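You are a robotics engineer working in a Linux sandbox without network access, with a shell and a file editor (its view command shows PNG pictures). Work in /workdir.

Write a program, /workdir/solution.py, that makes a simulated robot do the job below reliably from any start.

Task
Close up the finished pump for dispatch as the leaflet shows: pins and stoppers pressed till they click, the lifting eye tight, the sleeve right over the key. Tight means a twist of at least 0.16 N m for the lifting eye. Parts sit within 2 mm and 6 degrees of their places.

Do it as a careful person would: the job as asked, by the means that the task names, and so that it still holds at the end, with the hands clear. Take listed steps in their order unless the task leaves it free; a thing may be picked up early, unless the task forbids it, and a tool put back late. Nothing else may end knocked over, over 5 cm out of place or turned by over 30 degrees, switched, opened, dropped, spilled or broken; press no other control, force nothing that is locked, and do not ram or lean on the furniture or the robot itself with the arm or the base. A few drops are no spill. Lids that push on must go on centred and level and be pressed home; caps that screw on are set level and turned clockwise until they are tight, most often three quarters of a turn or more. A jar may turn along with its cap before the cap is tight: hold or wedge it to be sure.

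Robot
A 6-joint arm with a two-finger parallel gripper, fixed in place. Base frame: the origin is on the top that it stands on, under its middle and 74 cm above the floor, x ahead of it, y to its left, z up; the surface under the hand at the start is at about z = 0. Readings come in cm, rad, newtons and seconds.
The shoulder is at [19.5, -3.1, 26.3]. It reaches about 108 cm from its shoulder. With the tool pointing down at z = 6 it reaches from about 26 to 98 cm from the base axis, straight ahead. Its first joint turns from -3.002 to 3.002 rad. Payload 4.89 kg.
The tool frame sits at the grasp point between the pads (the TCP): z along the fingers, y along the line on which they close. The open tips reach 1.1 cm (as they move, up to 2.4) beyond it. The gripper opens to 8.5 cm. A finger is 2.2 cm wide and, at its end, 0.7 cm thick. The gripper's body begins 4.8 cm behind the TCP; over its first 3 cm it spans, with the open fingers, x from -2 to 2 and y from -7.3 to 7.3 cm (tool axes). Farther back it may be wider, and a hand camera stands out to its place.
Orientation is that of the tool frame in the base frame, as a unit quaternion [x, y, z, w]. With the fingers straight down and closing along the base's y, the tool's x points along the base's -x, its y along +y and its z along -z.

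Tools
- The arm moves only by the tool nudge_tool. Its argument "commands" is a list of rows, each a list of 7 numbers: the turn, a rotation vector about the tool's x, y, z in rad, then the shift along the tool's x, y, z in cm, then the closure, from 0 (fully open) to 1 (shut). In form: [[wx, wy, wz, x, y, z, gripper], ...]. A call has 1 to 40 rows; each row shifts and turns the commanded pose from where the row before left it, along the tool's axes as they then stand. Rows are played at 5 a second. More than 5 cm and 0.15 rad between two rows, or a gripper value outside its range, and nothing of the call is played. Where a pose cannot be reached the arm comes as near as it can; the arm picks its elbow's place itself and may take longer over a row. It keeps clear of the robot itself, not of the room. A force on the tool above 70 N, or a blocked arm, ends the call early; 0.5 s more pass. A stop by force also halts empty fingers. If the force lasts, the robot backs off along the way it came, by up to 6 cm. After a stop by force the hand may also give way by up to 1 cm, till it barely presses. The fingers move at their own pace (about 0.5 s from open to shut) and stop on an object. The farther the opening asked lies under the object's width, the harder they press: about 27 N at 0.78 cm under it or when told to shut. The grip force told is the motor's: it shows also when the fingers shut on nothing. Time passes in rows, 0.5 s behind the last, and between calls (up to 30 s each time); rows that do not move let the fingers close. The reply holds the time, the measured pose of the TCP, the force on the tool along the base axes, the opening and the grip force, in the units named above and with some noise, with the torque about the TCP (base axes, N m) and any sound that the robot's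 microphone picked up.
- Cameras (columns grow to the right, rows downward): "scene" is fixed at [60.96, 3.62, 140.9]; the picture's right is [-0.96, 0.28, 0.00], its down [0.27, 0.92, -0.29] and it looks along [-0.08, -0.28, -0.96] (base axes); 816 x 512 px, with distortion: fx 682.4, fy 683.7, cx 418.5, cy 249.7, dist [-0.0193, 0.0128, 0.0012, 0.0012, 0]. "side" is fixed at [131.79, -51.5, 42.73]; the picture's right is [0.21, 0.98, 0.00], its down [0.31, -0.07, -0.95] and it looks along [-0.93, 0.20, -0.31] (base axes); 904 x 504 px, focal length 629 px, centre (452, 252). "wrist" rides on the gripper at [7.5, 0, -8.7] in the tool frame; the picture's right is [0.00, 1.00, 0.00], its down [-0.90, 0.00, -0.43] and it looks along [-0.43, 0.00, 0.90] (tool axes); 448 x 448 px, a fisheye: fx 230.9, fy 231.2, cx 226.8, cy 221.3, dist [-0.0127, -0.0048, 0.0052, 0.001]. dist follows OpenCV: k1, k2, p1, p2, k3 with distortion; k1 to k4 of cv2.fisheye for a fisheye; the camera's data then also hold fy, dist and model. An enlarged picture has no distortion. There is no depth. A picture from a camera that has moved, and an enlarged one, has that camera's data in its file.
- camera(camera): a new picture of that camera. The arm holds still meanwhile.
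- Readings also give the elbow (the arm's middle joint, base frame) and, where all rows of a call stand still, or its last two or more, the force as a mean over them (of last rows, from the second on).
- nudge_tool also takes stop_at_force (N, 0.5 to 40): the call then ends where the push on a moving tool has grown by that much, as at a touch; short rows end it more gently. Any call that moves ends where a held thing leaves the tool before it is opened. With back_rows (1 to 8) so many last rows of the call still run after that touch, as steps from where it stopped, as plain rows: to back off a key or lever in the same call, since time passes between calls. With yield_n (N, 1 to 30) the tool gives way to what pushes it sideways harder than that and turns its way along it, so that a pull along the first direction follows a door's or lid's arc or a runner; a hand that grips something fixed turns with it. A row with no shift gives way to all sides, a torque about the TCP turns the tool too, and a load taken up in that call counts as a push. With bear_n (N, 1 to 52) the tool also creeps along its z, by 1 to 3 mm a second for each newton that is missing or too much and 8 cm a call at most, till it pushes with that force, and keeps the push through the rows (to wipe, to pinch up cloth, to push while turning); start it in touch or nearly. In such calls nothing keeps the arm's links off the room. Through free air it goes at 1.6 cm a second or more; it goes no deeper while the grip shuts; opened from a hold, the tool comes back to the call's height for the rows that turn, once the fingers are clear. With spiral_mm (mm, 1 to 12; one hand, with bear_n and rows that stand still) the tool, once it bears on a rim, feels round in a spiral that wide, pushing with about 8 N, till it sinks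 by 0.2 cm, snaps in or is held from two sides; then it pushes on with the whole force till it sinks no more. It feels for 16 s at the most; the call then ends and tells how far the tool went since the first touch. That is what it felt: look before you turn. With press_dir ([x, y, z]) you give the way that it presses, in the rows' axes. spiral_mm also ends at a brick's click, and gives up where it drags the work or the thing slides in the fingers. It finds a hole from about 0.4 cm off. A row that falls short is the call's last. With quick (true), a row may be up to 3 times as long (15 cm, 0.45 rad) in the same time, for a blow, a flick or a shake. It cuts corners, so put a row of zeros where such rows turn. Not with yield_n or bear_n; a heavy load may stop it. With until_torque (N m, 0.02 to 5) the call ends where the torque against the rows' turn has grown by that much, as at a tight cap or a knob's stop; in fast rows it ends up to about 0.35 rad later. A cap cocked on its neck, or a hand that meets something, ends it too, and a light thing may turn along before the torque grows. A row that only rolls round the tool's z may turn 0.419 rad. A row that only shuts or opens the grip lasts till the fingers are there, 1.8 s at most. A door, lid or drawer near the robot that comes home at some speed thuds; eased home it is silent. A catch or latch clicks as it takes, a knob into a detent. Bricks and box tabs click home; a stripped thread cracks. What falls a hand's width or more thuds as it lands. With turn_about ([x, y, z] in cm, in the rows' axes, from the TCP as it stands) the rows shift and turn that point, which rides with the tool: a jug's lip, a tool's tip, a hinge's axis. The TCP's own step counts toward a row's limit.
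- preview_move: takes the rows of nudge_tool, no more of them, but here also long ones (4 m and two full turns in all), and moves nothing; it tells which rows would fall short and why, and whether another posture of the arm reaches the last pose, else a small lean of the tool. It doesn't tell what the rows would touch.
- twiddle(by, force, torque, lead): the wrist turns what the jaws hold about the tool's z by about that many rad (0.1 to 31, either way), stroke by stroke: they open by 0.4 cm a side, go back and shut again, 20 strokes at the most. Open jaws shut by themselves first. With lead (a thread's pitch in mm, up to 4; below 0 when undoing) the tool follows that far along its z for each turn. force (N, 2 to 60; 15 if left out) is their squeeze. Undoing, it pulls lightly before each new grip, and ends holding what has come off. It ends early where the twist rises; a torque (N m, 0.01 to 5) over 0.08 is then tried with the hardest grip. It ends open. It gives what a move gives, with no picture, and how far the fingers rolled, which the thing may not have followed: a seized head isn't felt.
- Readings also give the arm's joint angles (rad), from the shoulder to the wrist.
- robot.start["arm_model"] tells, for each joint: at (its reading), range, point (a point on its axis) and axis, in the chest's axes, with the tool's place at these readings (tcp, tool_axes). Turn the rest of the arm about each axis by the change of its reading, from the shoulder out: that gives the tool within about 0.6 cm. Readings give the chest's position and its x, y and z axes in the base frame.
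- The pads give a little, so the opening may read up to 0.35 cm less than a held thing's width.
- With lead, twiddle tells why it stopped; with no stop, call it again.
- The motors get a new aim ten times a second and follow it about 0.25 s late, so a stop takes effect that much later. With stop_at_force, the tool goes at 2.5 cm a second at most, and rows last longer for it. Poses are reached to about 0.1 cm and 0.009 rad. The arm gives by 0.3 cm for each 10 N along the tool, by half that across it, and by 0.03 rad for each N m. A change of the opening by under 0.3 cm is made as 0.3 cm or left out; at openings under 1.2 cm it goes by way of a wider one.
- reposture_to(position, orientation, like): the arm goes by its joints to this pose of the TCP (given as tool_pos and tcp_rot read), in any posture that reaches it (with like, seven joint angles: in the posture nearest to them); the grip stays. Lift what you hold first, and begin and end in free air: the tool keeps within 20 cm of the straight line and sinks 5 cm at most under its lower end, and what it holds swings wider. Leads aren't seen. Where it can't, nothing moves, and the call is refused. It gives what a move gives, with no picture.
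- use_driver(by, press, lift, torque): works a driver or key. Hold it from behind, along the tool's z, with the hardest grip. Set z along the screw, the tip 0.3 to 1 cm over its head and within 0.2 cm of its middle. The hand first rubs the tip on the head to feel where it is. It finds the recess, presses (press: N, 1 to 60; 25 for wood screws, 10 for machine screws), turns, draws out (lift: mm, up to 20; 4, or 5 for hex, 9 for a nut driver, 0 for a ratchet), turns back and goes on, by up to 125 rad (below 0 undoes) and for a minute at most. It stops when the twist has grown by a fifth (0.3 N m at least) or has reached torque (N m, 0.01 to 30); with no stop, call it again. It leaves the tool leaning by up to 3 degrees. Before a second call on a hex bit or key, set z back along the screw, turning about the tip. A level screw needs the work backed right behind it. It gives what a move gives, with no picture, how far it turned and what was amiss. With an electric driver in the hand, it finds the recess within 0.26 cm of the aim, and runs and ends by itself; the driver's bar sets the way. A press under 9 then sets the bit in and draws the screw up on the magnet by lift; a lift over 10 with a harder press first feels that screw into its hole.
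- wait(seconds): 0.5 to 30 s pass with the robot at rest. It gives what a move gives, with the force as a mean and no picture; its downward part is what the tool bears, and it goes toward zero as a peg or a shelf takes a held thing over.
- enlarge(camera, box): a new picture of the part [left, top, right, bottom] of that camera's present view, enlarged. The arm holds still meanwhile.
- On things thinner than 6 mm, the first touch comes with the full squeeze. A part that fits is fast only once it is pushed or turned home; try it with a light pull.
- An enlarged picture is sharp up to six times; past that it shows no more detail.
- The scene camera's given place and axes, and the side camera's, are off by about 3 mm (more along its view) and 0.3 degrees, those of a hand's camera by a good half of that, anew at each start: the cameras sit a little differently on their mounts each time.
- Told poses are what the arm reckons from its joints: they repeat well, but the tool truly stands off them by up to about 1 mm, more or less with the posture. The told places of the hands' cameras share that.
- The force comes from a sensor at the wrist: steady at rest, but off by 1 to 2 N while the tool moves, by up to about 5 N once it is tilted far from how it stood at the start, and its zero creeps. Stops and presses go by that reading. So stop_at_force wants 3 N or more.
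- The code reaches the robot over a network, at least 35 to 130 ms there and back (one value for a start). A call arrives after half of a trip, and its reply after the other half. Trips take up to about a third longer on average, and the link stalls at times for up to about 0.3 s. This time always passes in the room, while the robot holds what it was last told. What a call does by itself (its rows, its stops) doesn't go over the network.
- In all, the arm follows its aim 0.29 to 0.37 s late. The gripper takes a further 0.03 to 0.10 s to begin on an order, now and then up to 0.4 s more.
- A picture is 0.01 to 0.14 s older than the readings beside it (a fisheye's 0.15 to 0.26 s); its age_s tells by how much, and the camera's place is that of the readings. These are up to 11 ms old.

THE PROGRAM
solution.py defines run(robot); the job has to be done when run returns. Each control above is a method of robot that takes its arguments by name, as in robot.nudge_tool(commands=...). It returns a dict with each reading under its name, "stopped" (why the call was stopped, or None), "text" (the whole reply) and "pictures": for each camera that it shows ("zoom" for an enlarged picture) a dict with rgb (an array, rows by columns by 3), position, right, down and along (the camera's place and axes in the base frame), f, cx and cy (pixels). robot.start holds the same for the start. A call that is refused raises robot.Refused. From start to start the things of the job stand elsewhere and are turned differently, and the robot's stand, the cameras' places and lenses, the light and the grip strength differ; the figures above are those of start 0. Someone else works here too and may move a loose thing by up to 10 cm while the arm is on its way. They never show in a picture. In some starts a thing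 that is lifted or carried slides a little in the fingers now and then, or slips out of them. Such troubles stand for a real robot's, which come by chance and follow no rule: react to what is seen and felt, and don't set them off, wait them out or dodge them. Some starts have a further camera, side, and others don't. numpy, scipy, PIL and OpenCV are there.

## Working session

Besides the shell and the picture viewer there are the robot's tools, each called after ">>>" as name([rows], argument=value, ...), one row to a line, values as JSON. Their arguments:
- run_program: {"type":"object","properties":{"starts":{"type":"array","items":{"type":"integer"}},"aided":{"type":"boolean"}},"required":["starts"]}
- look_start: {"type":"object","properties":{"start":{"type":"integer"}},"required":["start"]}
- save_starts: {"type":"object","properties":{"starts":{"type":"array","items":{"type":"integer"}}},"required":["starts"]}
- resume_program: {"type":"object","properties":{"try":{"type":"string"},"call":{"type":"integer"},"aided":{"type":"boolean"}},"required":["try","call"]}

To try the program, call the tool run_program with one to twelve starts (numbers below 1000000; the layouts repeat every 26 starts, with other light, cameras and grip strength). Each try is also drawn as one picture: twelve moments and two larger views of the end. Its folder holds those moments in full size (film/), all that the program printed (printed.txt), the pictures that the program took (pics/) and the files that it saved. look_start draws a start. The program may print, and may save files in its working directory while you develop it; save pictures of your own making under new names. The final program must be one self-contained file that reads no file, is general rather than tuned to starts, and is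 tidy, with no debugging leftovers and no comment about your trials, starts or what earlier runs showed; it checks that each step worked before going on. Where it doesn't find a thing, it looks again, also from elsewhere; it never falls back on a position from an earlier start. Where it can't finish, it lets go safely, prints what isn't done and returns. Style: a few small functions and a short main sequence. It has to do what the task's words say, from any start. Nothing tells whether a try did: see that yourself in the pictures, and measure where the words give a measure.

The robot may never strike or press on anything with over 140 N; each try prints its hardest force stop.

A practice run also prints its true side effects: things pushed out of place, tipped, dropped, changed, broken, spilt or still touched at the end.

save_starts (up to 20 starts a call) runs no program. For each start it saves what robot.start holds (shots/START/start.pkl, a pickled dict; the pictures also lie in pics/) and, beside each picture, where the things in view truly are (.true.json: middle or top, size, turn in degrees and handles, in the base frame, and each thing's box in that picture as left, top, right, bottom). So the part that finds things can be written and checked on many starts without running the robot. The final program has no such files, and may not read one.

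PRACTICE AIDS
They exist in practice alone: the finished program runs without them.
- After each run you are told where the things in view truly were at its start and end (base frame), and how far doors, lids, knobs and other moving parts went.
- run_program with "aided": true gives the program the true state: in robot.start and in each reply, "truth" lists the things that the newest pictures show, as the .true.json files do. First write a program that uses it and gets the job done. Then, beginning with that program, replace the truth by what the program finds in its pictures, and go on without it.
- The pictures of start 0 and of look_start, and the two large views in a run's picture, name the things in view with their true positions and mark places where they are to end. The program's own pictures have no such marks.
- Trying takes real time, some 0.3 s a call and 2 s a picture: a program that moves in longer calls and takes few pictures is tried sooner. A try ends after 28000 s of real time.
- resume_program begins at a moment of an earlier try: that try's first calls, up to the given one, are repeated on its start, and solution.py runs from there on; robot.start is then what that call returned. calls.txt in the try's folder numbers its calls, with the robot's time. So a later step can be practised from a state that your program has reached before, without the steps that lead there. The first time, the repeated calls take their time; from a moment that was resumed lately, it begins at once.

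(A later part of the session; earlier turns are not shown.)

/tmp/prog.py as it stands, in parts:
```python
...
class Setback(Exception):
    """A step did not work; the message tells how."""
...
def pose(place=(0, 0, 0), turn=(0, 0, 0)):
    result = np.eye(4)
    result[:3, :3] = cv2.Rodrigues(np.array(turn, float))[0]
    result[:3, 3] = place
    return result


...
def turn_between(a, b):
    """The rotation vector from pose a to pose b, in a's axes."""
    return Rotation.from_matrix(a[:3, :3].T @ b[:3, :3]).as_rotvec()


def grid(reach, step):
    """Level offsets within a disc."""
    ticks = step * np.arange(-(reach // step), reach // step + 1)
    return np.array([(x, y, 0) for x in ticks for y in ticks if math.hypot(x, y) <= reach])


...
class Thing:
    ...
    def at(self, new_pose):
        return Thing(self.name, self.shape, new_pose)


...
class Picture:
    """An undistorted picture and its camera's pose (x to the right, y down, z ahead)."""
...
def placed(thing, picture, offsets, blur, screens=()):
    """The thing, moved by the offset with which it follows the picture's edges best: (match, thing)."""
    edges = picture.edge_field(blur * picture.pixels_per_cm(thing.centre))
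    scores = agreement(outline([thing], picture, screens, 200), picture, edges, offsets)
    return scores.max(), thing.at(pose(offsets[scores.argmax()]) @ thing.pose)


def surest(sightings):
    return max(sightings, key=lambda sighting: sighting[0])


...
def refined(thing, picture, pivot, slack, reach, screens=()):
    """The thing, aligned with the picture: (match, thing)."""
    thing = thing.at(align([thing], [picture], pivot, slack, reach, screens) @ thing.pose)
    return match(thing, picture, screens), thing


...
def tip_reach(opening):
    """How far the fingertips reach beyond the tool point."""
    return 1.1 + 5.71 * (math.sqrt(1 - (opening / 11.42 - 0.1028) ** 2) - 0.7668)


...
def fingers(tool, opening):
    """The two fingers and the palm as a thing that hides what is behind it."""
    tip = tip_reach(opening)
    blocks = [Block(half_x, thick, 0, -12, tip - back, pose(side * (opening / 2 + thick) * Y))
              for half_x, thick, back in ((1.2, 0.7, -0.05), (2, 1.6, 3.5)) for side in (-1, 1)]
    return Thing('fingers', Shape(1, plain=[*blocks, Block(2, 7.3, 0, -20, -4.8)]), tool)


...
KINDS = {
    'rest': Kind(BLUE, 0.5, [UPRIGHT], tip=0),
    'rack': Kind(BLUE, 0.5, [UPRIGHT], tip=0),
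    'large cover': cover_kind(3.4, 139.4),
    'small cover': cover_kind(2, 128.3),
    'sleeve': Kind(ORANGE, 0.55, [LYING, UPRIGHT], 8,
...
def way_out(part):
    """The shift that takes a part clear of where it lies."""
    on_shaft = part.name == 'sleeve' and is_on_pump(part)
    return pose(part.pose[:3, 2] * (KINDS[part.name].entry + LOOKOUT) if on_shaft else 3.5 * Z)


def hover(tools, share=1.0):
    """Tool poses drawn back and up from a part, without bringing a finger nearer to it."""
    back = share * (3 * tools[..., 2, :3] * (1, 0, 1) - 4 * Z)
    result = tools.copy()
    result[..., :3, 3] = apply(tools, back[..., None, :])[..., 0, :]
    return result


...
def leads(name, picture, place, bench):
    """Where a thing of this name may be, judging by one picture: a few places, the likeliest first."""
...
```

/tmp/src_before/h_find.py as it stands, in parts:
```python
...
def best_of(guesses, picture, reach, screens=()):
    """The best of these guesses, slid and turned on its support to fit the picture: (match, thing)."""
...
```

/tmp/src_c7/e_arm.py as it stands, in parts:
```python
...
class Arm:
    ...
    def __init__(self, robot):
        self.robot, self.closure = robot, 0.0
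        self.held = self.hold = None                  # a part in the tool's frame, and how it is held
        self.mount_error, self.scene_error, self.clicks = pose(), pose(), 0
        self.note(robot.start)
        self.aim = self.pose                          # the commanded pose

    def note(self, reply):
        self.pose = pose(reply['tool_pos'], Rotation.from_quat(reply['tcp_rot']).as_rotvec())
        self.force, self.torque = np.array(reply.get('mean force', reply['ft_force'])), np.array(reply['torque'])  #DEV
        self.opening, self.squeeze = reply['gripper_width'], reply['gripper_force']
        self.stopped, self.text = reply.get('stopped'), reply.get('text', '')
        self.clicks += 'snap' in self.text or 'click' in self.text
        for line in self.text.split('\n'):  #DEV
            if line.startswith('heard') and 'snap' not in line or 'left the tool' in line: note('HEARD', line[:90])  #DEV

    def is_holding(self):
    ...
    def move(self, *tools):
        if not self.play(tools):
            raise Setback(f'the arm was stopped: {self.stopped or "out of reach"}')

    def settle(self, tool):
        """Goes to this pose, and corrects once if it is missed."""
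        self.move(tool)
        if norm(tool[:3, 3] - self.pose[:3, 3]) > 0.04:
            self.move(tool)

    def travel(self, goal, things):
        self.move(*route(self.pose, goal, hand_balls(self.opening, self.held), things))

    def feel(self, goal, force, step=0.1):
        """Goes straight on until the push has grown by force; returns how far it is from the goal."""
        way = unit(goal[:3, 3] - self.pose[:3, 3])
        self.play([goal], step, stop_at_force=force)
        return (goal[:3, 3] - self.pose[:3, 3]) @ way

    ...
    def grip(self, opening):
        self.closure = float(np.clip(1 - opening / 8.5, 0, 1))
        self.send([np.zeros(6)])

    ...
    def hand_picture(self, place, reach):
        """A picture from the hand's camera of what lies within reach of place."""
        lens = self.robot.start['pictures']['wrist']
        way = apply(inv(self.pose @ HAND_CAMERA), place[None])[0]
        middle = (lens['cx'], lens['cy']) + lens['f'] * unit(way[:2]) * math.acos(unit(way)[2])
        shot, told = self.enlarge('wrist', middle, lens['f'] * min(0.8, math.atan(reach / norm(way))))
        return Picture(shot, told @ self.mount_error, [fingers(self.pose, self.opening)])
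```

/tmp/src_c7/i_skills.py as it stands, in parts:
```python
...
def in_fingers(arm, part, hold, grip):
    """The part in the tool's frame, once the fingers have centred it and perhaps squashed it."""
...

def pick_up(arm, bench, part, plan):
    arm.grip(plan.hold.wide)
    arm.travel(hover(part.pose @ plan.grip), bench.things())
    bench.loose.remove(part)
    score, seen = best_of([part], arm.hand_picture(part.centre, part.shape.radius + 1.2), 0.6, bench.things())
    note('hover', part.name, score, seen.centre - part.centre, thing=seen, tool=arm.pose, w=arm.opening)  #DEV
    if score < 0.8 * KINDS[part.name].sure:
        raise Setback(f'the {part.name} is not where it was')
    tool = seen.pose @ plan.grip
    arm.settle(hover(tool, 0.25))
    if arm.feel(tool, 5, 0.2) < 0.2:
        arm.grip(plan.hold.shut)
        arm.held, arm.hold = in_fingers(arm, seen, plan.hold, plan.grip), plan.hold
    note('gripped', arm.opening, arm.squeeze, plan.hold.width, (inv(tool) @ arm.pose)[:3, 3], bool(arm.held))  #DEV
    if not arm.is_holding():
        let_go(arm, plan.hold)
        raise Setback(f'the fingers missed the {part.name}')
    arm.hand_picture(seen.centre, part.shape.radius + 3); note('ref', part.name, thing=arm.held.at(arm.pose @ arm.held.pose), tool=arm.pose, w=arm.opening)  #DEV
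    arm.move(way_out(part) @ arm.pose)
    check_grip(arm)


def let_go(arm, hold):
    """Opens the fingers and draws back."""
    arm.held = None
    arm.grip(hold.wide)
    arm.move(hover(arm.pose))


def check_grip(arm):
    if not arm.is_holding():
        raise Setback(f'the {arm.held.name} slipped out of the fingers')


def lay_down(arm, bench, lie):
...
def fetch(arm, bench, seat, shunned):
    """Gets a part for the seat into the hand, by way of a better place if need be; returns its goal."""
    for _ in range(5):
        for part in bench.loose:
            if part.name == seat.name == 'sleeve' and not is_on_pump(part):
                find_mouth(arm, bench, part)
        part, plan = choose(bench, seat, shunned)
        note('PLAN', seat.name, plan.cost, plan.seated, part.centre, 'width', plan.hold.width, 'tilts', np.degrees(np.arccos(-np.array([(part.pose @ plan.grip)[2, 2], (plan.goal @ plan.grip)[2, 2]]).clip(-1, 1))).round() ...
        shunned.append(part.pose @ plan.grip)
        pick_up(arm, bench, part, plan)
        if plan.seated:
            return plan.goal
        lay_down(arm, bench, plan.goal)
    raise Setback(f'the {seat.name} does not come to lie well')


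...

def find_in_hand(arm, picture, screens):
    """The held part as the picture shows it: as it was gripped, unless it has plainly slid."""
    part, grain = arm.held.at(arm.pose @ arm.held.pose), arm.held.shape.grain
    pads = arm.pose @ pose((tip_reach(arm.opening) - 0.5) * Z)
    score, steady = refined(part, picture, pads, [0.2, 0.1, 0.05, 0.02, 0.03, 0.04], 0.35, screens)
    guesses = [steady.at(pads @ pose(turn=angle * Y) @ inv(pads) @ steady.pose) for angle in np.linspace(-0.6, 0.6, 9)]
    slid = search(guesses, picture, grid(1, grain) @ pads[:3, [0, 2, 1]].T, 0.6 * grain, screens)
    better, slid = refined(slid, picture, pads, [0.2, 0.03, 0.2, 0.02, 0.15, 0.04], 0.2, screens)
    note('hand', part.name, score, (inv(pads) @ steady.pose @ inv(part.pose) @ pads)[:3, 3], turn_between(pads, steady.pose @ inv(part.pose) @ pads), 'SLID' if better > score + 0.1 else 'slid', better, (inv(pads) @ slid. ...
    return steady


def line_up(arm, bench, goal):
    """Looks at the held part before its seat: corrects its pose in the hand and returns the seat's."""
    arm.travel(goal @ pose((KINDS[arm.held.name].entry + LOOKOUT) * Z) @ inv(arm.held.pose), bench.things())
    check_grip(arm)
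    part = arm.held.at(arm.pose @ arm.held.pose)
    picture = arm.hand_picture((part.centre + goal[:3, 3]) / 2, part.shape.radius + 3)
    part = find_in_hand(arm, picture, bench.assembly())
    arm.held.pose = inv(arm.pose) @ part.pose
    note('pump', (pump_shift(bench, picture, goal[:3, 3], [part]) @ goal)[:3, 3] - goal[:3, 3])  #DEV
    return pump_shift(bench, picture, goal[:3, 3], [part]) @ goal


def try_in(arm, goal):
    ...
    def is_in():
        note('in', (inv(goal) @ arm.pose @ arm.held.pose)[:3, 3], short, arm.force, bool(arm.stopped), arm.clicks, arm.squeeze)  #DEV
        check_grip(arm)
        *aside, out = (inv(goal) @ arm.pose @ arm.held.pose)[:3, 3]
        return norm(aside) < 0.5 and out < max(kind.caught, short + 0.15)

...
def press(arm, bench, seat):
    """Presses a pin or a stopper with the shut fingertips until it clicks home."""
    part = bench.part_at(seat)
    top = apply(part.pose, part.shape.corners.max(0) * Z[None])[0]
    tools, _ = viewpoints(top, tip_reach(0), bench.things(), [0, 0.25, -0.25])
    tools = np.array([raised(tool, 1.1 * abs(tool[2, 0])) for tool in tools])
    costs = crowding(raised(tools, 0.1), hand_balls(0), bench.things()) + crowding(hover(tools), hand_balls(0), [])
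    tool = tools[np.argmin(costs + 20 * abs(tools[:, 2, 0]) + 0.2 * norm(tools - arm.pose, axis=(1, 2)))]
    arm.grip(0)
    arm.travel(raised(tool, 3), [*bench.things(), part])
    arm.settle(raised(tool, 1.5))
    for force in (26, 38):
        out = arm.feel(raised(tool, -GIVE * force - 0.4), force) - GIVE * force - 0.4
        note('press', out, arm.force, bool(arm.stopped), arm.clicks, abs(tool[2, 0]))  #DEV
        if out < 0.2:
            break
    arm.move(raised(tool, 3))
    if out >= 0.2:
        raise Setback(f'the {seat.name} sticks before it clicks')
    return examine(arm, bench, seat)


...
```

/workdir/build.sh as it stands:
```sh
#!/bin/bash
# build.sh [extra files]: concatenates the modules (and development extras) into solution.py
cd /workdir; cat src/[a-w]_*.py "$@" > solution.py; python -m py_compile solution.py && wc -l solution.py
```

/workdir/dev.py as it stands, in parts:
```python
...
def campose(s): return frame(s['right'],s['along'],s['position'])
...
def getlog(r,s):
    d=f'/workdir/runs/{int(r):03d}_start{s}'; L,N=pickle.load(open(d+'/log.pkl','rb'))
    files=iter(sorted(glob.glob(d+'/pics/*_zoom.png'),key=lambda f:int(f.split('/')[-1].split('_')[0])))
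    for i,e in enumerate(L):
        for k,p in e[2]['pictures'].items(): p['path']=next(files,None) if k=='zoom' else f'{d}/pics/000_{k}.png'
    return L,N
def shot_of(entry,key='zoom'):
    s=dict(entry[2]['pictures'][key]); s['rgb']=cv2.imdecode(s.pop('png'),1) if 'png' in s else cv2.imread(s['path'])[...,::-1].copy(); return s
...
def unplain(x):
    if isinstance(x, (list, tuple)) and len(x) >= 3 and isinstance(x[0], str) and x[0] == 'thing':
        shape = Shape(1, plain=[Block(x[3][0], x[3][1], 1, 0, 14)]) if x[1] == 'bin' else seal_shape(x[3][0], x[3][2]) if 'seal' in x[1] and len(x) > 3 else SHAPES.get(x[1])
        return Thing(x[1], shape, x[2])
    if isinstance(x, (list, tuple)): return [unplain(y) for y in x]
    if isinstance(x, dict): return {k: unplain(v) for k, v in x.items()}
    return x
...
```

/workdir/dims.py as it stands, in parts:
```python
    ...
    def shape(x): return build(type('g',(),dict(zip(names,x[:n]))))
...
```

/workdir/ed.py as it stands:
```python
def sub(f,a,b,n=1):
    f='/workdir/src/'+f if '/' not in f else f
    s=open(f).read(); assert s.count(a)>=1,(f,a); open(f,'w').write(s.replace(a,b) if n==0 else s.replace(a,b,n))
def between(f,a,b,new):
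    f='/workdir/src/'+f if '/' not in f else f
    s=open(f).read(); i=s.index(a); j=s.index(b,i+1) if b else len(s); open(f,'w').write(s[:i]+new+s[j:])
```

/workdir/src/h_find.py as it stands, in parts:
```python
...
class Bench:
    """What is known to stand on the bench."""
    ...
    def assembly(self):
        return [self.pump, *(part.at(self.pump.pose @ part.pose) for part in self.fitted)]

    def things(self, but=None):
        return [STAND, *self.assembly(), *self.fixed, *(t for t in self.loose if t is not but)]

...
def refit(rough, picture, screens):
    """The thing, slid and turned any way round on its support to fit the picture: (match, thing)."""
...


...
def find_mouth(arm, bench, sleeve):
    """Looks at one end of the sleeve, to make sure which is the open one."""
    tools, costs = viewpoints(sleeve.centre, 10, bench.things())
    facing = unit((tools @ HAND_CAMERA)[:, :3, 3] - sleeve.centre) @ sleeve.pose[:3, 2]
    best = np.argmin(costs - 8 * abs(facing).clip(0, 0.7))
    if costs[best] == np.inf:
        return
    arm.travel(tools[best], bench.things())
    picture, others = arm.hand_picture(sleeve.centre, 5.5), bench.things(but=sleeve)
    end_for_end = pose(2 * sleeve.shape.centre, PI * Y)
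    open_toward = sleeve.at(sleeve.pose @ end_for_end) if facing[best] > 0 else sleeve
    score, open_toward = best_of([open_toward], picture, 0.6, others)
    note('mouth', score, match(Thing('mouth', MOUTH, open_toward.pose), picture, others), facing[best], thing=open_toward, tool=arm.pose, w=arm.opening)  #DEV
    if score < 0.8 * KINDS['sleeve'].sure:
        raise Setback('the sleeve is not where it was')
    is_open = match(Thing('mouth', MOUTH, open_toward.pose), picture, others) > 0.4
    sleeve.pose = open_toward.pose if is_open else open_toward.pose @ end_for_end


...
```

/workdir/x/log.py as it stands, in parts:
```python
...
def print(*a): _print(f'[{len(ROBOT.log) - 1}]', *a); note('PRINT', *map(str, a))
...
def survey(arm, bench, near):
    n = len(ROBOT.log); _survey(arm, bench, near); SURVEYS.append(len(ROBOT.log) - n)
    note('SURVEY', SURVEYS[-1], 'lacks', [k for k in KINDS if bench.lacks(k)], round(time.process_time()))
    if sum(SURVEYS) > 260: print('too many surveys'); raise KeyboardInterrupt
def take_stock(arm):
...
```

```bash
cd /workdir; export OPENBLAS_NUM_THREADS=1; cat > /tmp/e.py <<'EOF'
from ed import *
between('i_skills.py','def pick_up(','def let_go(','''def approach(arm, bench, part, plan):
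    """Hovers over the part and corrects its pose; returns whether it lies as the plan takes it to."""
    arm.grip(plan.hold.wide)
    arm.travel(hover(part.pose @ plan.grip), bench.things())
    picture, others = arm.hand_picture(part.centre, part.shape.radius + 1.2), bench.things(but=part)
    (score, expected), (better, moved) = best_of([part], picture, 0.25, others), refit(part, picture, others)
    is_moved = better > max(score + 0.1, KINDS[part.name].sure)
    note('hover', part.name, score, expected.centre - part.centre, 'MOVED' if is_moved else '', better, thing=moved if is_moved else expected, tool=arm.pose, w=arm.opening)  #DEV
    if not is_moved and score < 0.8 * KINDS[part.name].sure:
        bench.loose.remove(part)
        raise Setback(f'the {part.name} is not where it was')
    part.pose = moved.pose if is_moved else expected.pose
    return not is_moved


def pick_up(arm, bench, part, plan):
    tool, arm.clicked = part.pose @ plan.grip, False
    bench.loose.remove(part)
    arm.settle(hover(tool, 0.25))
    if arm.feel(tool, 5, 0.2) < 0.2:
        arm.grip(plan.hold.shut)
        arm.held, arm.hold = in_fingers(arm, part, plan.hold, plan.grip), plan.hold
    note('gripped', arm.opening, arm.squeeze, plan.hold.width, (inv(tool) @ arm.pose)[:3, 3], bool(arm.held))  #DEV
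    if not arm.is_holding():
        let_go(arm, plan.hold)
        raise Setback(f'the fingers missed the {part.name}')
    arm.move(way_out(part) @ arm.pose)
    check_grip(arm)


''')
sub('i_skills.py','''        shunned.append(part.pose @ plan.grip)
        pick_up(arm, bench, part, plan)
        if plan.seated:
            return plan.goal
        lay_down(arm, bench, plan.goal)
''','''        if approach(arm, bench, part, plan):
            shunned.append(part.pose @ plan.grip)
            pick_up(arm, bench, part, plan)
            if plan.seated:
                return plan.goal
            lay_down(arm, bench, plan.goal)
''')
sub('i_skills.py','    for _ in range(5):\n        for part in bench.loose:','    for _ in range(6):\n        for part in bench.loose:')
between('i_skills.py','def find_in_hand(','def line_up(','''def find_in_hand(arm, picture, screens):
    """The held part as the picture shows it: near where it was gripped, unless it has plainly slid."""
    part, grain = arm.held.at(arm.pose @ arm.held.pose), arm.held.shape.grain
    pads = arm.pose @ pose((tip_reach(arm.opening) - 0.5) * Z)
    score, steady = refined(part, picture, pads, [0.2, 0.1, 0.05, 0.02, 0.03, 0.04], 0.35, screens)
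    offsets, fits = grid(1, grain) @ pads[:3, [0, 2, 1]].T, []
    for angle in np.linspace(-0.6, 0.6, 9):
        swung = steady.at(pads @ pose(turn=angle * Y) @ inv(pads) @ steady.pose)
        fit, swung = placed(swung, picture, offsets, 0.6 * grain, screens)
        fits.append((fit - 0.4 * abs(angle), swung))
    better, slid = refined(surest(fits)[1], picture, pads, [0.2, 0.03, 0.2, 0.02, 0.1, 0.04], 0.2, screens)
    note('hand', part.name, score, (inv(pads) @ steady.pose @ inv(part.pose) @ pads)[:3, 3], turn_between(pads, steady.pose @ inv(part.pose) @ pads), 'SLID' if score < 0.3 and better > score + 0.25 else 'slid', better, (inv(pads) @ slid.pose @ inv(part.pose) @ pads)[:3, 3], turn_between(pads, slid.pose @ inv(part.pose) @ pads), arm.squeeze, thing=steady, held=arm.held, tool=arm.pose, w=arm.opening)  #DEV
    return slid if score < 0.3 and better > score + 0.25 else steady


''')
sub('h_find.py',"picture, others) > 0.4\n    sleeve.pose","picture, others) > 0.6\n    sleeve.pose")
sub('e_arm.py',"self.mount_error, self.scene_error, self.clicks = pose(), pose(), 0","self.mount_error, self.scene_error = pose(), pose()")
sub('e_arm.py',"self.robot, self.closure = robot, 0.0","self.robot, self.closure, self.clicked = robot, 0.0, False")
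sub('e_arm.py',"self.clicks += 'snap' in self.text or 'click' in self.text","self.clicked |= 'snap' in self.text or 'click' in self.text")
sub('i_skills.py',"arm.clicks","arm.clicked",0)
sub('i_skills.py',"        if out < 0.2:\n            break","        if out < 0.2 and arm.clicked:\n            break")
EOF
python /tmp/e.py; cat > t26.py <<'EOF'
from vw import *
import types
for r,s in [(24,0),(24,12),(24,3),(26,30),(27,27)]:
  L,N=getlog(r,s); N=unplain(N); M=pose()
  for i,a,k in N:
    if 'state' in k: M=k['state']['arm']['mount_error']; b=Bench(**k['state']['bench'])
    if a[0]=='hand':
        sh=shot_of(L[i]); p=Picture(sh,campose(sh)@M,[fingers(k['tool'],k['w'])])
        arm=types.SimpleNamespace(pose=k['tool'],held=k['held'],opening=k['w'],squeeze=0)
        import dev
        dev.note=lambda *a,**k: print(r,s,i,a[1][:7],'%.2f'%a[2],a[3].round(2),a[5],'%.2f'%a[6],a[7].round(2),a[8].round(2))
        find_in_hand(arm,p,b.assembly())
EOF
python t26.py
```

```text
Traceback (most recent call last):
  File "/workdir/t26.py", line 9, in <module>
    arm=types.SimpleNamespace(pose=k['tool'],held=k['held'],opening=k['w'],squeeze=0)
                                                  ~^^^^^^^^
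KeyError: 'held'
```

```bash
cd /workdir; export OPENBLAS_NUM_THREADS=1; python - <<'EOF'
s=open('/workdir/t26.py').read()
s=s.replace("arm=types.SimpleNamespace(pose=k['tool'],held=k['held']","""t=k['thing']; pads=k['tool']@pose((tip_reach(k['w'])-0.5)*Z)
        if 'held' not in k: k['held']=t.at(inv(k['tool'])@pads@inv(pose(a[3],a[4]))@inv(pads)@t.pose)
        arm=types.SimpleNamespace(pose=k['tool'],held=k['held']""")
open('/workdir/t26.py','w').write(s)
EOF
python t26.py
```

```text
24 0 91 large s 0.70 [0.03 0.02 0.  ] slid 0.80 [-0.24  0.02  0.36] [-0.   -0.05 -0.01]
24 0 110 small s 0.88 [ 0.06 -0.01  0.01] slid 0.92 [-0.27 -0.02  0.45] [ 0.   -0.    0.01]
24 0 129 large c 0.83 [-0.   -0.01 -0.02] slid 0.82 [ 0.01 -0.01 -0.05] [ 0.   -0.   -0.01]
24 0 149 small c 0.78 [-0.02 -0.05 -0.02] slid 0.77 [-0.01 -0.05 -0.04] [ 0. -0.  0.]
24 0 169 pin 0.46 [-0.05 -0.04  0.  ] slid 0.47 [ 0.25 -0.05 -0.39] [-0.01  0.07 -0.01]
24 0 195 pin 0.68 [ 0.01 -0.02 -0.  ] slid 0.70 [-0.07 -0.02  0.09] [-0.    0.01  0.  ]
24 0 220 pin 0.74 [ 0.05 -0.02  0.  ] slid 0.74 [-0.04 -0.02  0.12] [-0.    0.02 -0.  ]
24 0 245 pin 0.80 [-0.08  0.01 -0.01] slid 0.82 [ 0.12  0.01 -0.33] [ 0.   -0.01  0.01]
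24 0 269 pin 0.74 [0.09 0.04 0.  ] slid 0.74 [ 0.12  0.04 -0.04] [-0.   -0.03  0.  ]
24 0 375 pin 0.75 [ 0.09 -0.01  0.01] slid 0.76 [-0.1  -0.01  0.24] [-0.    0.03  0.01]
24 0 451 pin 0.59 [ 0.1  -0.    0.01] slid 0.51 [ 0.47 -0.01 -0.42] [ 0.    0.01 -0.  ]
24 0 477 stopper 0.69 [ 0.   -0.03  0.  ] slid 0.69 [-0.01 -0.04  0.02] [-0.   -0.01 -0.  ]
24 0 504 stopper 0.63 [-0.04  0.06 -0.  ] slid 0.54 [ 0.28  0.06 -0.43] [-0.    0.02  0.  ]
24 0 585 eye 0.43 [-0.08 -0.02 -0.01] slid 0.52 [-0.32 -0.02 -0.29] [-0.    0.31 -0.01]
24 0 682 key 0.88 [ 0.1  -0.02  0.01] slid 0.88 [ 0.1  -0.02  0.01] [ 0.    0.   -0.02]
24 0 808 sleeve 0.77 [-0.1   0.01 -0.02] slid 0.72 [-0.21  0.01  0.05] [ 0.   -0.03  0.  ]
24 12 50 large s 0.69 [ 0.01 -0.01  0.  ] slid 0.69 [-0.09 -0.01  0.12] [ 0.   -0.02  0.01]
24 12 70 small s 0.86 [0.12 0.03 0.  ] slid 0.87 [0.04 0.03 0.17] [ 0.    0.02 -0.01]
24 12 89 large c 0.81 [ 0.03  0.06 -0.01] slid 0.81 [ 0.13  0.07 -0.16] [0.   0.01 0.  ]
24 12 107 small c 0.81 [0.01 0.04 0.  ] slid 0.82 [0.   0.04 0.02] [0. 0. 0.]
24 12 126 pin 0.42 [-0.01  0.09  0.  ] slid 0.33 [ 0.3  0.1 -0.4] [0.01 0.06 0.01]
24 12 152 pin 0.84 [-0.11  0.08 -0.  ] slid 0.83 [ 0.04  0.09 -0.24] [-0.   -0.02 -0.  ]
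24 12 177 pin 0.67 [ 0.1  -0.    0.01] slid 0.64 [ 0.2  -0.01 -0.1 ] [-0.01 -0.    0.01]
24 12 202 pin 0.66 [0.06 0.03 0.  ] slid 0.48 [ 0.34  0.03 -0.33] [-0.01  0.01  0.02]
24 12 226 pin 0.61 [0.15 0.04 0.01] slid 0.59 [ 0.18  0.04 -0.02] [ 0.   -0.01 -0.01]
24 12 264 pin 0.80 [-0.11  0.07 -0.  ] slid 0.78 [-0.11  0.07 -0.  ] [-0.    0.01  0.  ]
24 12 289 stopper 0.75 [-0.05  0.03 -0.  ] slid 0.75 [ 0.11  0.04 -0.23] [ 0.   -0.02  0.  ]
24 12 315 stopper 0.74 [-0.    0.06  0.  ] slid 0.76 [ 0.02  0.06 -0.04] [-0.   -0.01 -0.  ]
24 12 341 eye 0.53 [0.12 0.03 0.01] slid 0.50 [ 0.41  0.03 -0.62] [-0.01  0.17 -0.02]
24 12 436 key 0.35 [-0.04  0.01 -0.  ] slid 0.55 [-0.76  0.02  0.47] [-0.   -0.02 -0.  ]
24 12 458 sleeve 0.76 [-0.12  0.01 -0.01] slid 0.75 [-0.2   0.02  0.04] [-0.   -0.02  0.  ]
24 3 53 large s 0.79 [ 0.04 -0.04 -0.  ] slid 0.79 [-0.05 -0.05  0.17] [ 0.   -0.04 -0.02]
24 3 72 small s 0.85 [ 0.06 -0.    0.01] slid 0.86 [-0.25  0.    0.46] [-0.   -0.01  0.  ]
24 3 90 large c 0.84 [ 0.05  0.02 -0.01] slid 0.84 [ 0.06  0.02 -0.04] [-0.  0. -0.]
26 30 91 large s 0.85 [-0.09  0.06 -0.01] slid 0.89 [-0.22  0.07  0.25] [ 0.    0.02 -0.02]
26 30 151 small s 0.88 [0.23 0.06 0.01] slid 0.88 [0.06 0.06 0.3 ] [-0.    0.02 -0.  ]
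27 27 89 large c 0.85 [-0.01 -0.07 -0.  ] slid 0.87 [ 0.01 -0.07 -0.03] [ 0. -0.  0.]
27 27 146 small c 0.84 [ 0.06 -0.08 -0.01] slid 0.83 [ 0.1  -0.08 -0.09] [ 0.   -0.01 -0.  ]
27 27 243 pin 0.13 [ 0.01 -0.01 -0.  ] SLID 0.66 [ 0.1  -0.02  0.23] [0.   0.03 0.01]
27 27 304 stopper 0.72 [ 0.04 -0.1   0.  ] slid 0.72 [-0.07 -0.1   0.14] [-0.   -0.02  0.  ]
27 27 764 eye 0.11 [-0.03 -0.04 -0.  ] slid 0.25 [-0.34 -0.04  0.91] [0.   0.   0.01]
27 27 770 eye 0.21 [-0.03 -0.03 -0.  ] slid 0.25 [-0.39 -0.03  0.53] [ 0.    0.01 -0.01]
27 27 775 eye 0.22 [0.01 0.   0.  ] slid 0.28 [-0.49  0.    0.7 ] [-0.    0.02  0.  ]
```

```bash
cd /workdir; sed -i 's/sum(SURVEYS) > 260/sum(SURVEYS) > 400/' x/log.py; ./build.sh x/log.py
```

```text
1893 solution.py
```

>>> run_program(starts=[34,35,36,37,38,39])

```text
start 34: the program ran to its end; ended at 1156 s after 508 calls; force stops 0; side effects: none; picture: runs/028_start34/film.png
truly, at the start (base frame, cm): large port seal middle [31.4, -35.6, 1.7], turned -48.0 degrees; large port cover middle [19.7, -26.2, 1.5], turned 17.0 degrees; small port seal middle [35.6, -40.4, 1.7], turned -48.0 degrees; small port cover middle [37.9, -13.1, 1.5], turned 21.0 degrees; shaft key middle [39.0, -44.1, 1.9], turned -48.0 degrees; shaft sleeve middle [51.0, -19.0, 2.5], turned -164.0 degrees; push pin middle [57.5, -59.6, 1.9], turned -45.0 degrees; push pin middle [60.2, -62.3, 1.9], turned -45.0 degrees; push pin middle [57.7, -67.4, 0.7], turned 136.0 degrees; push pin middle [51.8, -51.9, 0.7], turned -58.0 degrees; push pin middle [47.1, -56.3, 0.7], turned 132.0 degrees; push pin middle [67.2, -46.8, 0.7], turned 72.0 degrees; dust stopper middle [67.3, -33.8, 1.1], turned 50.0 degrees; dust stopper middle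 [69.5, -41.5, 1.1], turned 69.0 degrees; lifting eye middle [61.2, -72.1, 0.9], turned 9.0 degrees; seal rest middle [34.8, -39.5, 0.7], turned -48.0 degrees
truly, at the end (base frame, cm): large port seal middle [54.9, -40.1, 12.9], turned 11.0 degrees; large port cover middle [55.0, -40.1, 13.9], turned -45.0 degrees; small port seal middle [46.4, -31.6, 12.9], turned -124.0 degrees; small port cover middle [46.5, -31.6, 13.9], turned -45.0 degrees; shaft key middle [40.6, -25.7, 7.8], turned -44.0 degrees; shaft sleeve middle [40.6, -25.7, 6.1], turned -45.0 degrees; push pin middle [51.2, -41.3, 13.5], turned 16.0 degrees; push pin middle [56.2, -36.3, 13.5], turned -120.0 degrees; push pin middle [58.7, -38.9, 13.5], turned -104.0 degrees; push pin middle [53.8, -43.8, 13.5], turned -121.0 degrees; push pin middle [48.5, -29.5, 13.5], turned 1.0 degrees; push pin middle [44.4, -33.6, 13.5], turned 32.0 degrees; dust stopper middle [58.0, -46.1, 13.4], turned 126.0 degrees; dust stopper middle [61.0, -43.1, 13.4], turned 128.0 degrees; lifting eye middle [50.4, -35.6, 14.7], turned 151.0 degrees; low stacking crate middle [43.8, 28.3, 5.5], turned -44.0 degrees
[225] pin: the fingers missed the pin
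[508] The pump is closed up.
calls 509 cpu 122

start 35: the program ran to its end; ended at 1422 s after 616 calls; force stops 0; side effects: none; picture: runs/028_start35/film.png
truly, at the start (base frame, cm): large port seal middle [54.6, -23.8, 1.7], turned -3.0 degrees; large port cover middle [19.7, -16.4, 1.5], turned 103.0 degrees; small port seal middle [61.0, -24.1, 1.7], turned -3.0 degrees; small port cover middle [36.0, -14.2, 1.5], turned 101.0 degrees; shaft key middle [66.0, -24.4, 1.9], turned -3.0 degrees; shaft sleeve middle [45.6, 1.8, 2.5], turned -63.0 degrees; push pin middle [86.6, -21.5, 1.9], turned -6.0 degrees; push pin middle [74.5, -24.7, 0.7], turned 40.0 degrees; push pin middle [97.3, -26.9, 0.7], turned -25.0 degrees; push pin middle [83.0, -3.2, 0.7], turned -67.0 degrees; push pin middle [86.6, -17.5, 1.9], turned 0.0 degrees; push pin middle [90.4, -17.5, 1.9], turned 0.0 degrees; dust stopper middle [90.8, -10.0, 1.1], turned 76.0 degrees; dust stopper middle [89.1, -1.8, 1.1], turned 68.0 degrees; lifting eye middle [99.8, -19.2, 0.9], turned -148.0 degrees; seal rest middle [59.8, -24.0, 0.7], turned -3.0 degrees
truly, at the end (base frame, cm): large port seal middle [67.2, -9.5, 12.9], turned 4.0 degrees; large port cover middle [67.2, -9.5, 13.9], turned 0.0 degrees; small port seal middle [55.3, -9.5, 12.9], turned 86.0 degrees; small port cover middle [55.2, -9.5, 13.9], turned 179.0 degrees; shaft key middle [46.8, -9.5, 7.8], turned -180.0 degrees; shaft sleeve middle [46.9, -9.5, 6.1], turned 0.0 degrees; push pin middle [65.4, -6.0, 13.5], turned -79.0 degrees; push pin middle [69.0, -6.0, 13.5], turned 137.0 degrees; push pin middle [55.2, -6.6, 13.5], turned -15.0 degrees; push pin middle [55.2, -12.4,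 13.5], turned -87.0 degrees; push pin middle [65.4, -13.0, 13.5], turned 44.0 degrees; push pin middle [69.0, -13.0, 13.5], turned -90.0 degrees; dust stopper middle [73.6, -7.4, 13.4], turned 135.0 degrees; dust stopper middle [73.6, -11.6, 13.4], turned 143.0 degrees; lifting eye middle [60.8, -9.5, 14.7], turned -165.0 degrees
[284] pin: the pin does not sit right
[555] key: no key is to be had
[616] The pump is closed up.
calls 617 cpu 236

start 36: the program ran to its end; ended at 1234 s after 589 calls; force stops 0; side effects: none; picture: runs/028_start36/film.png
truly, at the start (base frame, cm): large port seal middle [46.8, -12.9, 1.7], turned 6.0 degrees; large port cover middle [21.1, -2.2, 1.5], turned -97.0 degrees; small port seal middle [53.1, -12.3, 1.7], turned 6.0 degrees; small port cover middle [31.6, -12.4, 1.5], turned 22.0 degrees; shaft key middle [58.1, -11.8, 1.9], turned 6.0 degrees; shaft sleeve middle [32.5, 4.7, 2.5], turned -54.0 degrees; push pin middle [67.4, -14.5, 0.7], turned -135.0 degrees; push pin middle [72.7, -8.3, 0.7], turned 176.0 degrees; push pin middle [72.9, -17.5, 0.7], turned 160.0 degrees; push pin middle [81.7, 1.3, 0.7], turned -146.0 degrees; push pin middle [66.9, -8.7, 0.7], turned 170.0 degrees; push pin middle [85.4, -7.5, 1.9], turned 0.0 degrees; dust stopper middle [78.9, 7.5, 1.1], turned 5.0 degrees; dust stopper middle [83.1, 10.2, 1.1], turned -34.0 degrees; lifting eye middle [89.2, -16.0, 0.9], turned -177.0 degrees; finished pump middle [55.0, 0.5, 6.6], turned 0.0 degrees
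truly, at the end (base frame, cm): large port seal middle [46.6, -12.7, 1.7], turned 7.0 degrees; large port cover middle [21.1, -2.2, 1.5], turned -97.0 degrees; small port seal middle [53.2, -12.2, 1.7], turned 6.0 degrees; small port cover middle [31.6, -12.4, 1.5], turned 22.0 degrees; shaft key middle [58.1, -11.8, 1.9], turned 6.0 degrees; shaft sleeve middle [32.5, 4.7, 2.5], turned -54.0 degrees; push pin middle [67.4, -14.5, 0.7], turned -135.0 degrees; push pin middle [72.7, -8.3, 0.7], turned 176.0 degrees; push pin middle [72.9, -17.5, 0.7], turned 160.0 degrees; push pin middle [81.7, 1.3, 0.7], turned -146.0 degrees; push pin middle [66.9, -8.7, 0.7], turned 170.0 degrees; push pin middle [85.4, -7.5, 1.9], turned 0.0 degrees; dust stopper middle [78.9, 7.5, 1.1], turned 5.0 degrees; dust stopper middle [83.1, 10.2, 1.1], turned -34.0 degrees; lifting eye middle [89.2, -16.0, 0.9], turned -177.0 degrees
[50] large seal: the fingers missed the large seal
[99] large seal: the fingers missed the large seal
[151] large seal: the fingers missed the large seal
[200] large seal: the fingers missed the large seal
[249] large seal: the fingers missed the large seal
[298] large seal: the fingers missed the large seal
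[347] large seal: the fingers missed the large seal
[397] large seal: the fingers missed the large seal
[446] large seal: the fingers missed the large seal
[495] large seal: the fingers missed the large seal
[544] large seal: the fingers missed the large seal
[588] large seal: the large seal is not where it was
[589] Not fitted: large seal, small seal, large cover, small cover, pin, pin, pin, pin, pin, pin, stopper, stopper, eye, key, sleeve
calls 590 cpu 349

start 37: the program ran to its end; ended at 1084 s after 547 calls; force stops 0; side effects: none; picture: runs/028_start37/film.png
truly, at the start (base frame, cm): large port seal middle [47.6, -46.0, 1.7], turned 127.0 degrees; large port cover middle [63.3, -75.7, 1.5], turned 158.0 degrees; small port seal middle [43.7, -40.9, 1.7], turned 127.0 degrees; small port cover middle [61.0, -57.5, 1.5], turned 90.0 degrees; shaft key middle [40.7, -36.9, 1.9], turned 127.0 degrees; shaft sleeve middle [50.7, -63.7, 2.5], turned 59.0 degrees; push pin middle [36.2, -33.3, 0.7], turned -62.0 degrees; push pin middle [34.3, -26.6, 0.7], turned 83.0 degrees; push pin middle [17.8, -11.5, 0.7], turned 148.0 degrees; push pin middle [24.5, -28.1, 1.9], turned 135.0 degrees; push pin middle [9.2, -34.2, 0.7], turned 134.0 degrees; push pin middle [16.1, -28.7, 0.7], turned 56.0 degrees; dust stopper middle [17.5, -35.0, 1.1], turned -22.0 degrees; dust stopper middle [7.8, -39.7, 1.1], turned 88.0 degrees; lifting eye middle [24.3, -14.3, 0.9], turned -6.0 degrees
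truly, at the end (base frame, cm): large port seal middle [47.4, -46.1, 1.7], turned 127.0 degrees; large port cover middle [63.3, -75.7, 1.5], turned 158.0 degrees; small port seal middle [43.6, -40.9, 1.7], turned 127.0 degrees; small port cover middle [61.0, -57.5, 1.5], turned 90.0 degrees; shaft key middle [40.6, -36.9, 1.9], turned 127.0 degrees; shaft sleeve middle [50.7, -63.7, 2.5], turned 59.0 degrees; push pin middle [36.2, -33.3, 0.7], turned -62.0 degrees; push pin middle [34.3, -26.6, 0.7], turned 83.0 degrees; push pin middle [17.8, -11.5, 0.7], turned 148.0 degrees; push pin middle [24.5, -28.1, 1.9], turned 135.0 degrees; push pin middle [9.2, -34.2, 0.7], turned 134.0 degrees; push pin middle [16.1, -28.7, 0.7], turned 56.0 degrees; dust stopper middle [17.5, -35.0, 1.1], turned -22.0 degrees; dust stopper middle [7.8, -39.7, 1.1], turned 88.0 degrees; lifting eye middle [24.3, -14.3, 0.9], turned -6.0 degrees
[50] large seal: the fingers missed the large seal
[99] large seal: the fingers missed the large seal
[148] large seal: the fingers missed the large seal
[193] large seal: the large seal is not where it was
[237] large seal: the large seal is not where it was
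[281] large seal: the large seal is not where it was
[325] large seal: the large seal is not where it was
[369] large seal: the large seal is not where it was
[413] large seal: the large seal is not where it was
[458] large seal: the large seal is not where it was
[502] large seal: the large seal is not where it was
[546] large seal: the large seal is not where it was
[547] Not fitted: large seal, small seal, large cover, small cover, pin, pin, pin, pin, pin, pin, stopper, stopper, eye, key, sleeve
calls 548 cpu 336

start 38: the program ran to its end; ended at 811 s after 424 calls; force stops 0; side effects: none; picture: runs/028_start38/film.png
truly, at the start (base frame, cm): large port seal middle [66.6, 1.7, 1.7], turned -174.0 degrees; large port cover middle [95.0, -1.4, 1.5], turned -136.0 degrees; small port seal middle [60.2, 1.1, 1.7], turned -174.0 degrees; small port cover middle [83.1, -7.1, 1.5], turned 25.0 degrees; shaft key middle [55.2, 0.6, 1.9], turned -174.0 degrees; shaft sleeve middle [84.0, -20.1, 2.5], turned 47.0 degrees; push pin middle [48.4, 1.1, 0.7], turned 119.0 degrees; push pin middle [43.9, 1.1, 0.7], turned -45.0 degrees; push pin middle [37.2, 6.9, 0.7], turned 135.0 degrees; push pin middle [39.1, -10.6, 0.7], turned -57.0 degrees; push pin middle [33.4, -2.5, 1.9], turned -180.0 degrees; push pin middle [31.2, -16.1, 0.7], turned 54.0 degrees; dust stopper middle [38.6, -19.5, 1.1], turned 47.0 degrees; dust stopper middle [33.9, -8.1, 1.1], turned -129.0 degrees; lifting eye middle [25.8, -0.5, 3.6], turned -90.0 degrees; leaflet middle [60.2, -45.7, 13.3], turned 160.0 degrees
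truly, at the end (base frame, cm): large port seal middle [52.8, -10.5, 12.9], turned -125.0 degrees; large port cover middle [52.8, -10.5, 13.9], turned -180.0 degrees; small port seal middle [64.8, -10.6, 12.9], turned -94.0 degrees; small port cover middle [64.8, -10.5, 13.9], turned 0.0 degrees; shaft key middle [55.1, 0.5, 1.9], turned -174.0 degrees; shaft sleeve middle [84.0, -20.1, 2.5], turned 47.0 degrees; push pin middle [54.6, -14.0, 13.5], turned -57.0 degrees; push pin middle [64.8, -7.6, 13.5], turned 137.0 degrees; push pin middle [51.0, -7.0, 13.5], turned -104.0 degrees; push pin middle [39.1, -10.6, 0.7], turned -57.0 degrees; push pin middle [54.6, -7.0, 13.5], turned 164.0 degrees; push pin middle [51.0, -14.0, 13.5], turned -121.0 degrees; dust stopper middle [38.6, -19.5, 1.1], turned 47.0 degrees; dust stopper middle [33.9, -8.1, 1.1], turned -129.0 degrees; lifting eye middle [25.8, -0.5, 3.6], turned -90.0 degrees
[280] pin: no pin is to be had
[293] pin: no pin is to be had
[306] pin: no pin is to be had
[319] pin: no pin is to be had
[332] pin: no pin is to be had
[345] pin: no pin is to be had
[358] pin: no pin is to be had
[371] pin: no pin is to be had
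[384] pin: no pin is to be had
[397] pin: no pin is to be had
[410] pin: no pin is to be had
[423] pin: no pin is to be had
[424] Not fitted: pin, stopper, stopper, eye, key, sleeve
calls 425 cpu 136

start 39: the program ran to its end; ended at 1374 s after 608 calls; force stops 0; side effects: none; picture: runs/028_start39/film.png
truly, at the start (base frame, cm): large port seal middle [35.2, -38.8, 1.7], turned -56.0 degrees; large port cover middle [29.7, -19.8, 1.5], turned 80.0 degrees; small port seal middle [38.8, -44.1, 1.7], turned -56.0 degrees; small port cover middle [22.3, -27.4, 1.5], turned -171.0 degrees; shaft key middle [41.6, -48.3, 1.9], turned -56.0 degrees; shaft sleeve middle [48.0, -17.1, 2.5], turned 109.0 degrees; push pin middle [55.9, -68.1, 0.7], turned -69.0 degrees; push pin middle [58.3, -62.9, 1.9], turned -42.0 degrees; push pin middle [81.3, -70.3, 0.7], turned -36.0 degrees; push pin middle [58.2, -57.4, 1.9], turned -42.0 degrees; push pin middle [66.0, -56.1, 0.7], turned -153.0 degrees; push pin middle [73.8, -57.9, 0.7], turned -167.0 degrees; dust stopper middle [76.2, -41.2, 1.1], turned 147.0 degrees; dust stopper middle [67.4, -46.7, 1.1], turned -56.0 degrees; lifting eye middle [75.7, -66.1, 0.9], turned -24.0 degrees; finished pump middle [49.9, -35.0, 6.6], turned -45.0 degrees
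truly, at the end (base frame, cm): large port seal middle [55.0, -40.1, 12.9], turned -74.0 degrees; large port cover middle [55.0, -40.1, 13.9], turned -45.0 degrees; small port seal middle [46.5, -31.6, 12.9], turned 55.0 degrees; small port cover middle [46.5, -31.6, 13.9], turned 135.0 degrees; shaft key middle [40.5, -25.7, 7.8], turned -44.0 degrees; shaft sleeve middle [40.6, -25.8, 6.1], turned -45.0 degrees; push pin middle [58.7, -38.9, 13.5], turned 105.0 degrees; push pin middle [56.1, -36.3, 13.5], turned -120.0 degrees; push pin middle [48.5, -29.6, 13.5], turned -30.0 degrees; push pin middle [51.2, -41.3, 13.5], turned 15.0 degrees; push pin middle [44.4, -33.7, 13.5], turned -59.0 degrees; push pin middle [53.7, -43.8, 13.5], turned -121.0 degrees; dust stopper middle [58.0, -46.1, 13.4], turned 58.0 degrees; dust stopper middle [61.0, -43.1, 13.4], turned -26.0 degrees; lifting eye middle [50.4, -35.6, 14.7], turned 169.0 degrees; low stacking crate middle [43.8, 28.3, 5.5], turned -44.0 degrees
[250] pin: no pin is to be had
[272] pin: the fingers missed the pin
[424] eye: the fingers missed the eye
[608] The pump is closed up.
calls 609 cpu 195
```

```bash
cd /workdir; for s in 36 37; do echo == $s; grep -v confirm runs/028_start$s/notes.txt | grep -v examine | uniq | cut -c1-170 | head -24; grep confirm runs/028_start$s/notes.txt | grep -E "seal|rest" | head -8; done
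```

```text
== 36
[3] leaflet 0.51 [53.51 23.81 -0.  ]
[15] pump [55.04  0.55 -0.01] [ 0.12 -0.02  0.1 ]
[42] SURVEY 27 lacks [] 53
[42] STATE 0 large seal 53
[42] PLAN large seal 16.65 True [ 46.68 -12.43   0.19] width 4.8 tilts [60. 60.]
[45] hover large seal 0.63 [-0.49  0.28  0.  ]  0.66
[48] gripped 5.33 0.0 4.8 [ 0.21  0.03 -0.48] False
[50] PRINT large seal: the fingers missed the large seal
[73] leads large seal [ 47.43 -16.97   0.  ] 33 [[ 46.77 -12.22   0.19]
 [ 61.97  -9.54   0.18]
 [ 54.35 -11.94   0.19]]
[77] rank 9
[77] free 0.66 [ 46.37 -12.74   1.3 ] plain [0.45 0.4 ]
[77] locate large seal 0.56 [ 46.37 -12.74   1.3 ] [ 0.33 -0.24  0.92]
[81] rank 20
[81] free 0.05 [63.74 -8.54  2.28] plain [-0.04  0.03]
[81] locate large seal 0.03 [65.47 -7.97  0.18] [0. 0. 1.]
[85] rank 7
[85] free 0.36 [ 52.8  -12.13   1.36] plain [0.12 0.31]
[85] locate large seal 0.31 [ 52.64 -12.93   0.19] [0. 0. 1.]
[91] SURVEY 6 lacks [] 83
[91] PLAN large seal 17.2 True [ 46.48 -12.4    0.19] width 4.8 tilts [60. 60.]
[94] hover large seal 0.63 [-0.5  -0.06 -0.  ]  0.68
[97] gripped 5.33 0.4 4.8 [ 0.69  0.06 -1.25] False
[18] confirm rest 0.76 [94.72 32.02  0.68]
[41] confirm large seal 0.95 [ 46.68 -12.43   0.19]
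[42] confirm small seal 0.96 [ 53.16 -11.86   0.19]
[56] confirm rest 0.76 [94.72 32.02  0.68]
[71] confirm small seal 0.96 [ 53.15 -11.84   0.19]
[91] confirm large seal 0.96 [ 46.48 -12.4    0.19]
[105] confirm rest 0.76 [94.72 32.02  0.68]
[120] confirm small seal 0.96 [ 53.22 -11.85   0.19]
== 37
[3] leaflet 0.42 [ 23.22 -72.21   0.  ]
[15] pump [ 34.93 -49.89   0.01] [-0.07  0.01  0.04]
[42] SURVEY 27 lacks [] 55
[42] STATE 0 large seal 55
[42] PLAN large seal 17.0 True [ 47.49 -46.23   0.19] width 4.8 tilts [60. 60.]
[45] hover large seal 0.69 [-0.25  0.22  0.  ]  0.68
[48] gripped 5.31 0.0 4.8 [ 0.59 -0.   -1.35] False
[50] PRINT large seal: the fingers missed the large seal
[73] leads large seal [ 52.14 -48.74   0.  ] 35 [[ 47.42 -45.9    0.19]
 [ 58.24 -57.11   1.37]
 [ 50.61 -60.88   3.99]]
[77] rank 12
[77] free 0.54 [ 47.33 -45.95   1.71] plain [0.45 0.47]
[77] locate large seal 0.47 [ 47.56 -45.33   0.18] [0. 0. 1.]
[81] rank 0
[81] free 0.4 [ 58.79 -57.54   0.89] plain [0.39 0.27]
[81] locate large seal 0.39 [ 58.98 -57.44   0.17] [0. 0. 1.]
[85] rank 11
[85] free 0.35 [ 51.88 -61.29   2.84] plain [0.16 0.13]
[85] locate large seal 0.25 [ 51.88 -61.29   2.84] [-0.46 -0.56  0.68]
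[91] SURVEY 6 lacks [] 81
[91] PLAN large seal 18.85 True [ 47.36 -46.25   0.19] width 4.8 tilts [53. 53.]
[94] hover large seal 0.64 [-0.27 -0.14  0.  ]  0.68
[97] gripped 5.31 0.0 4.8 [ 0.16 -0.07 -0.41] False
[18] confirm rest 0.5 [-15.49 -44.07   0.67]
[40] confirm large seal 0.95 [ 47.49 -46.23   0.19]
[41] confirm small seal 0.96 [ 43.62 -41.1    0.19]
[56] confirm rest 0.6 [-15.63 -44.38   0.68]
[70] confirm small seal 0.96 [ 43.52 -41.09   0.19]
[91] confirm large seal 0.96 [ 47.36 -46.25   0.19]
[105] confirm rest 0.57 [-15.57 -44.25   0.67]
[119] confirm small seal 0.96 [ 43.51 -41.05   0.19]
```

```bash
cd /workdir; export OPENBLAS_NUM_THREADS=1; python vw.py 28 36,37 'hover large' 6 320
```

```text
(no output)
```

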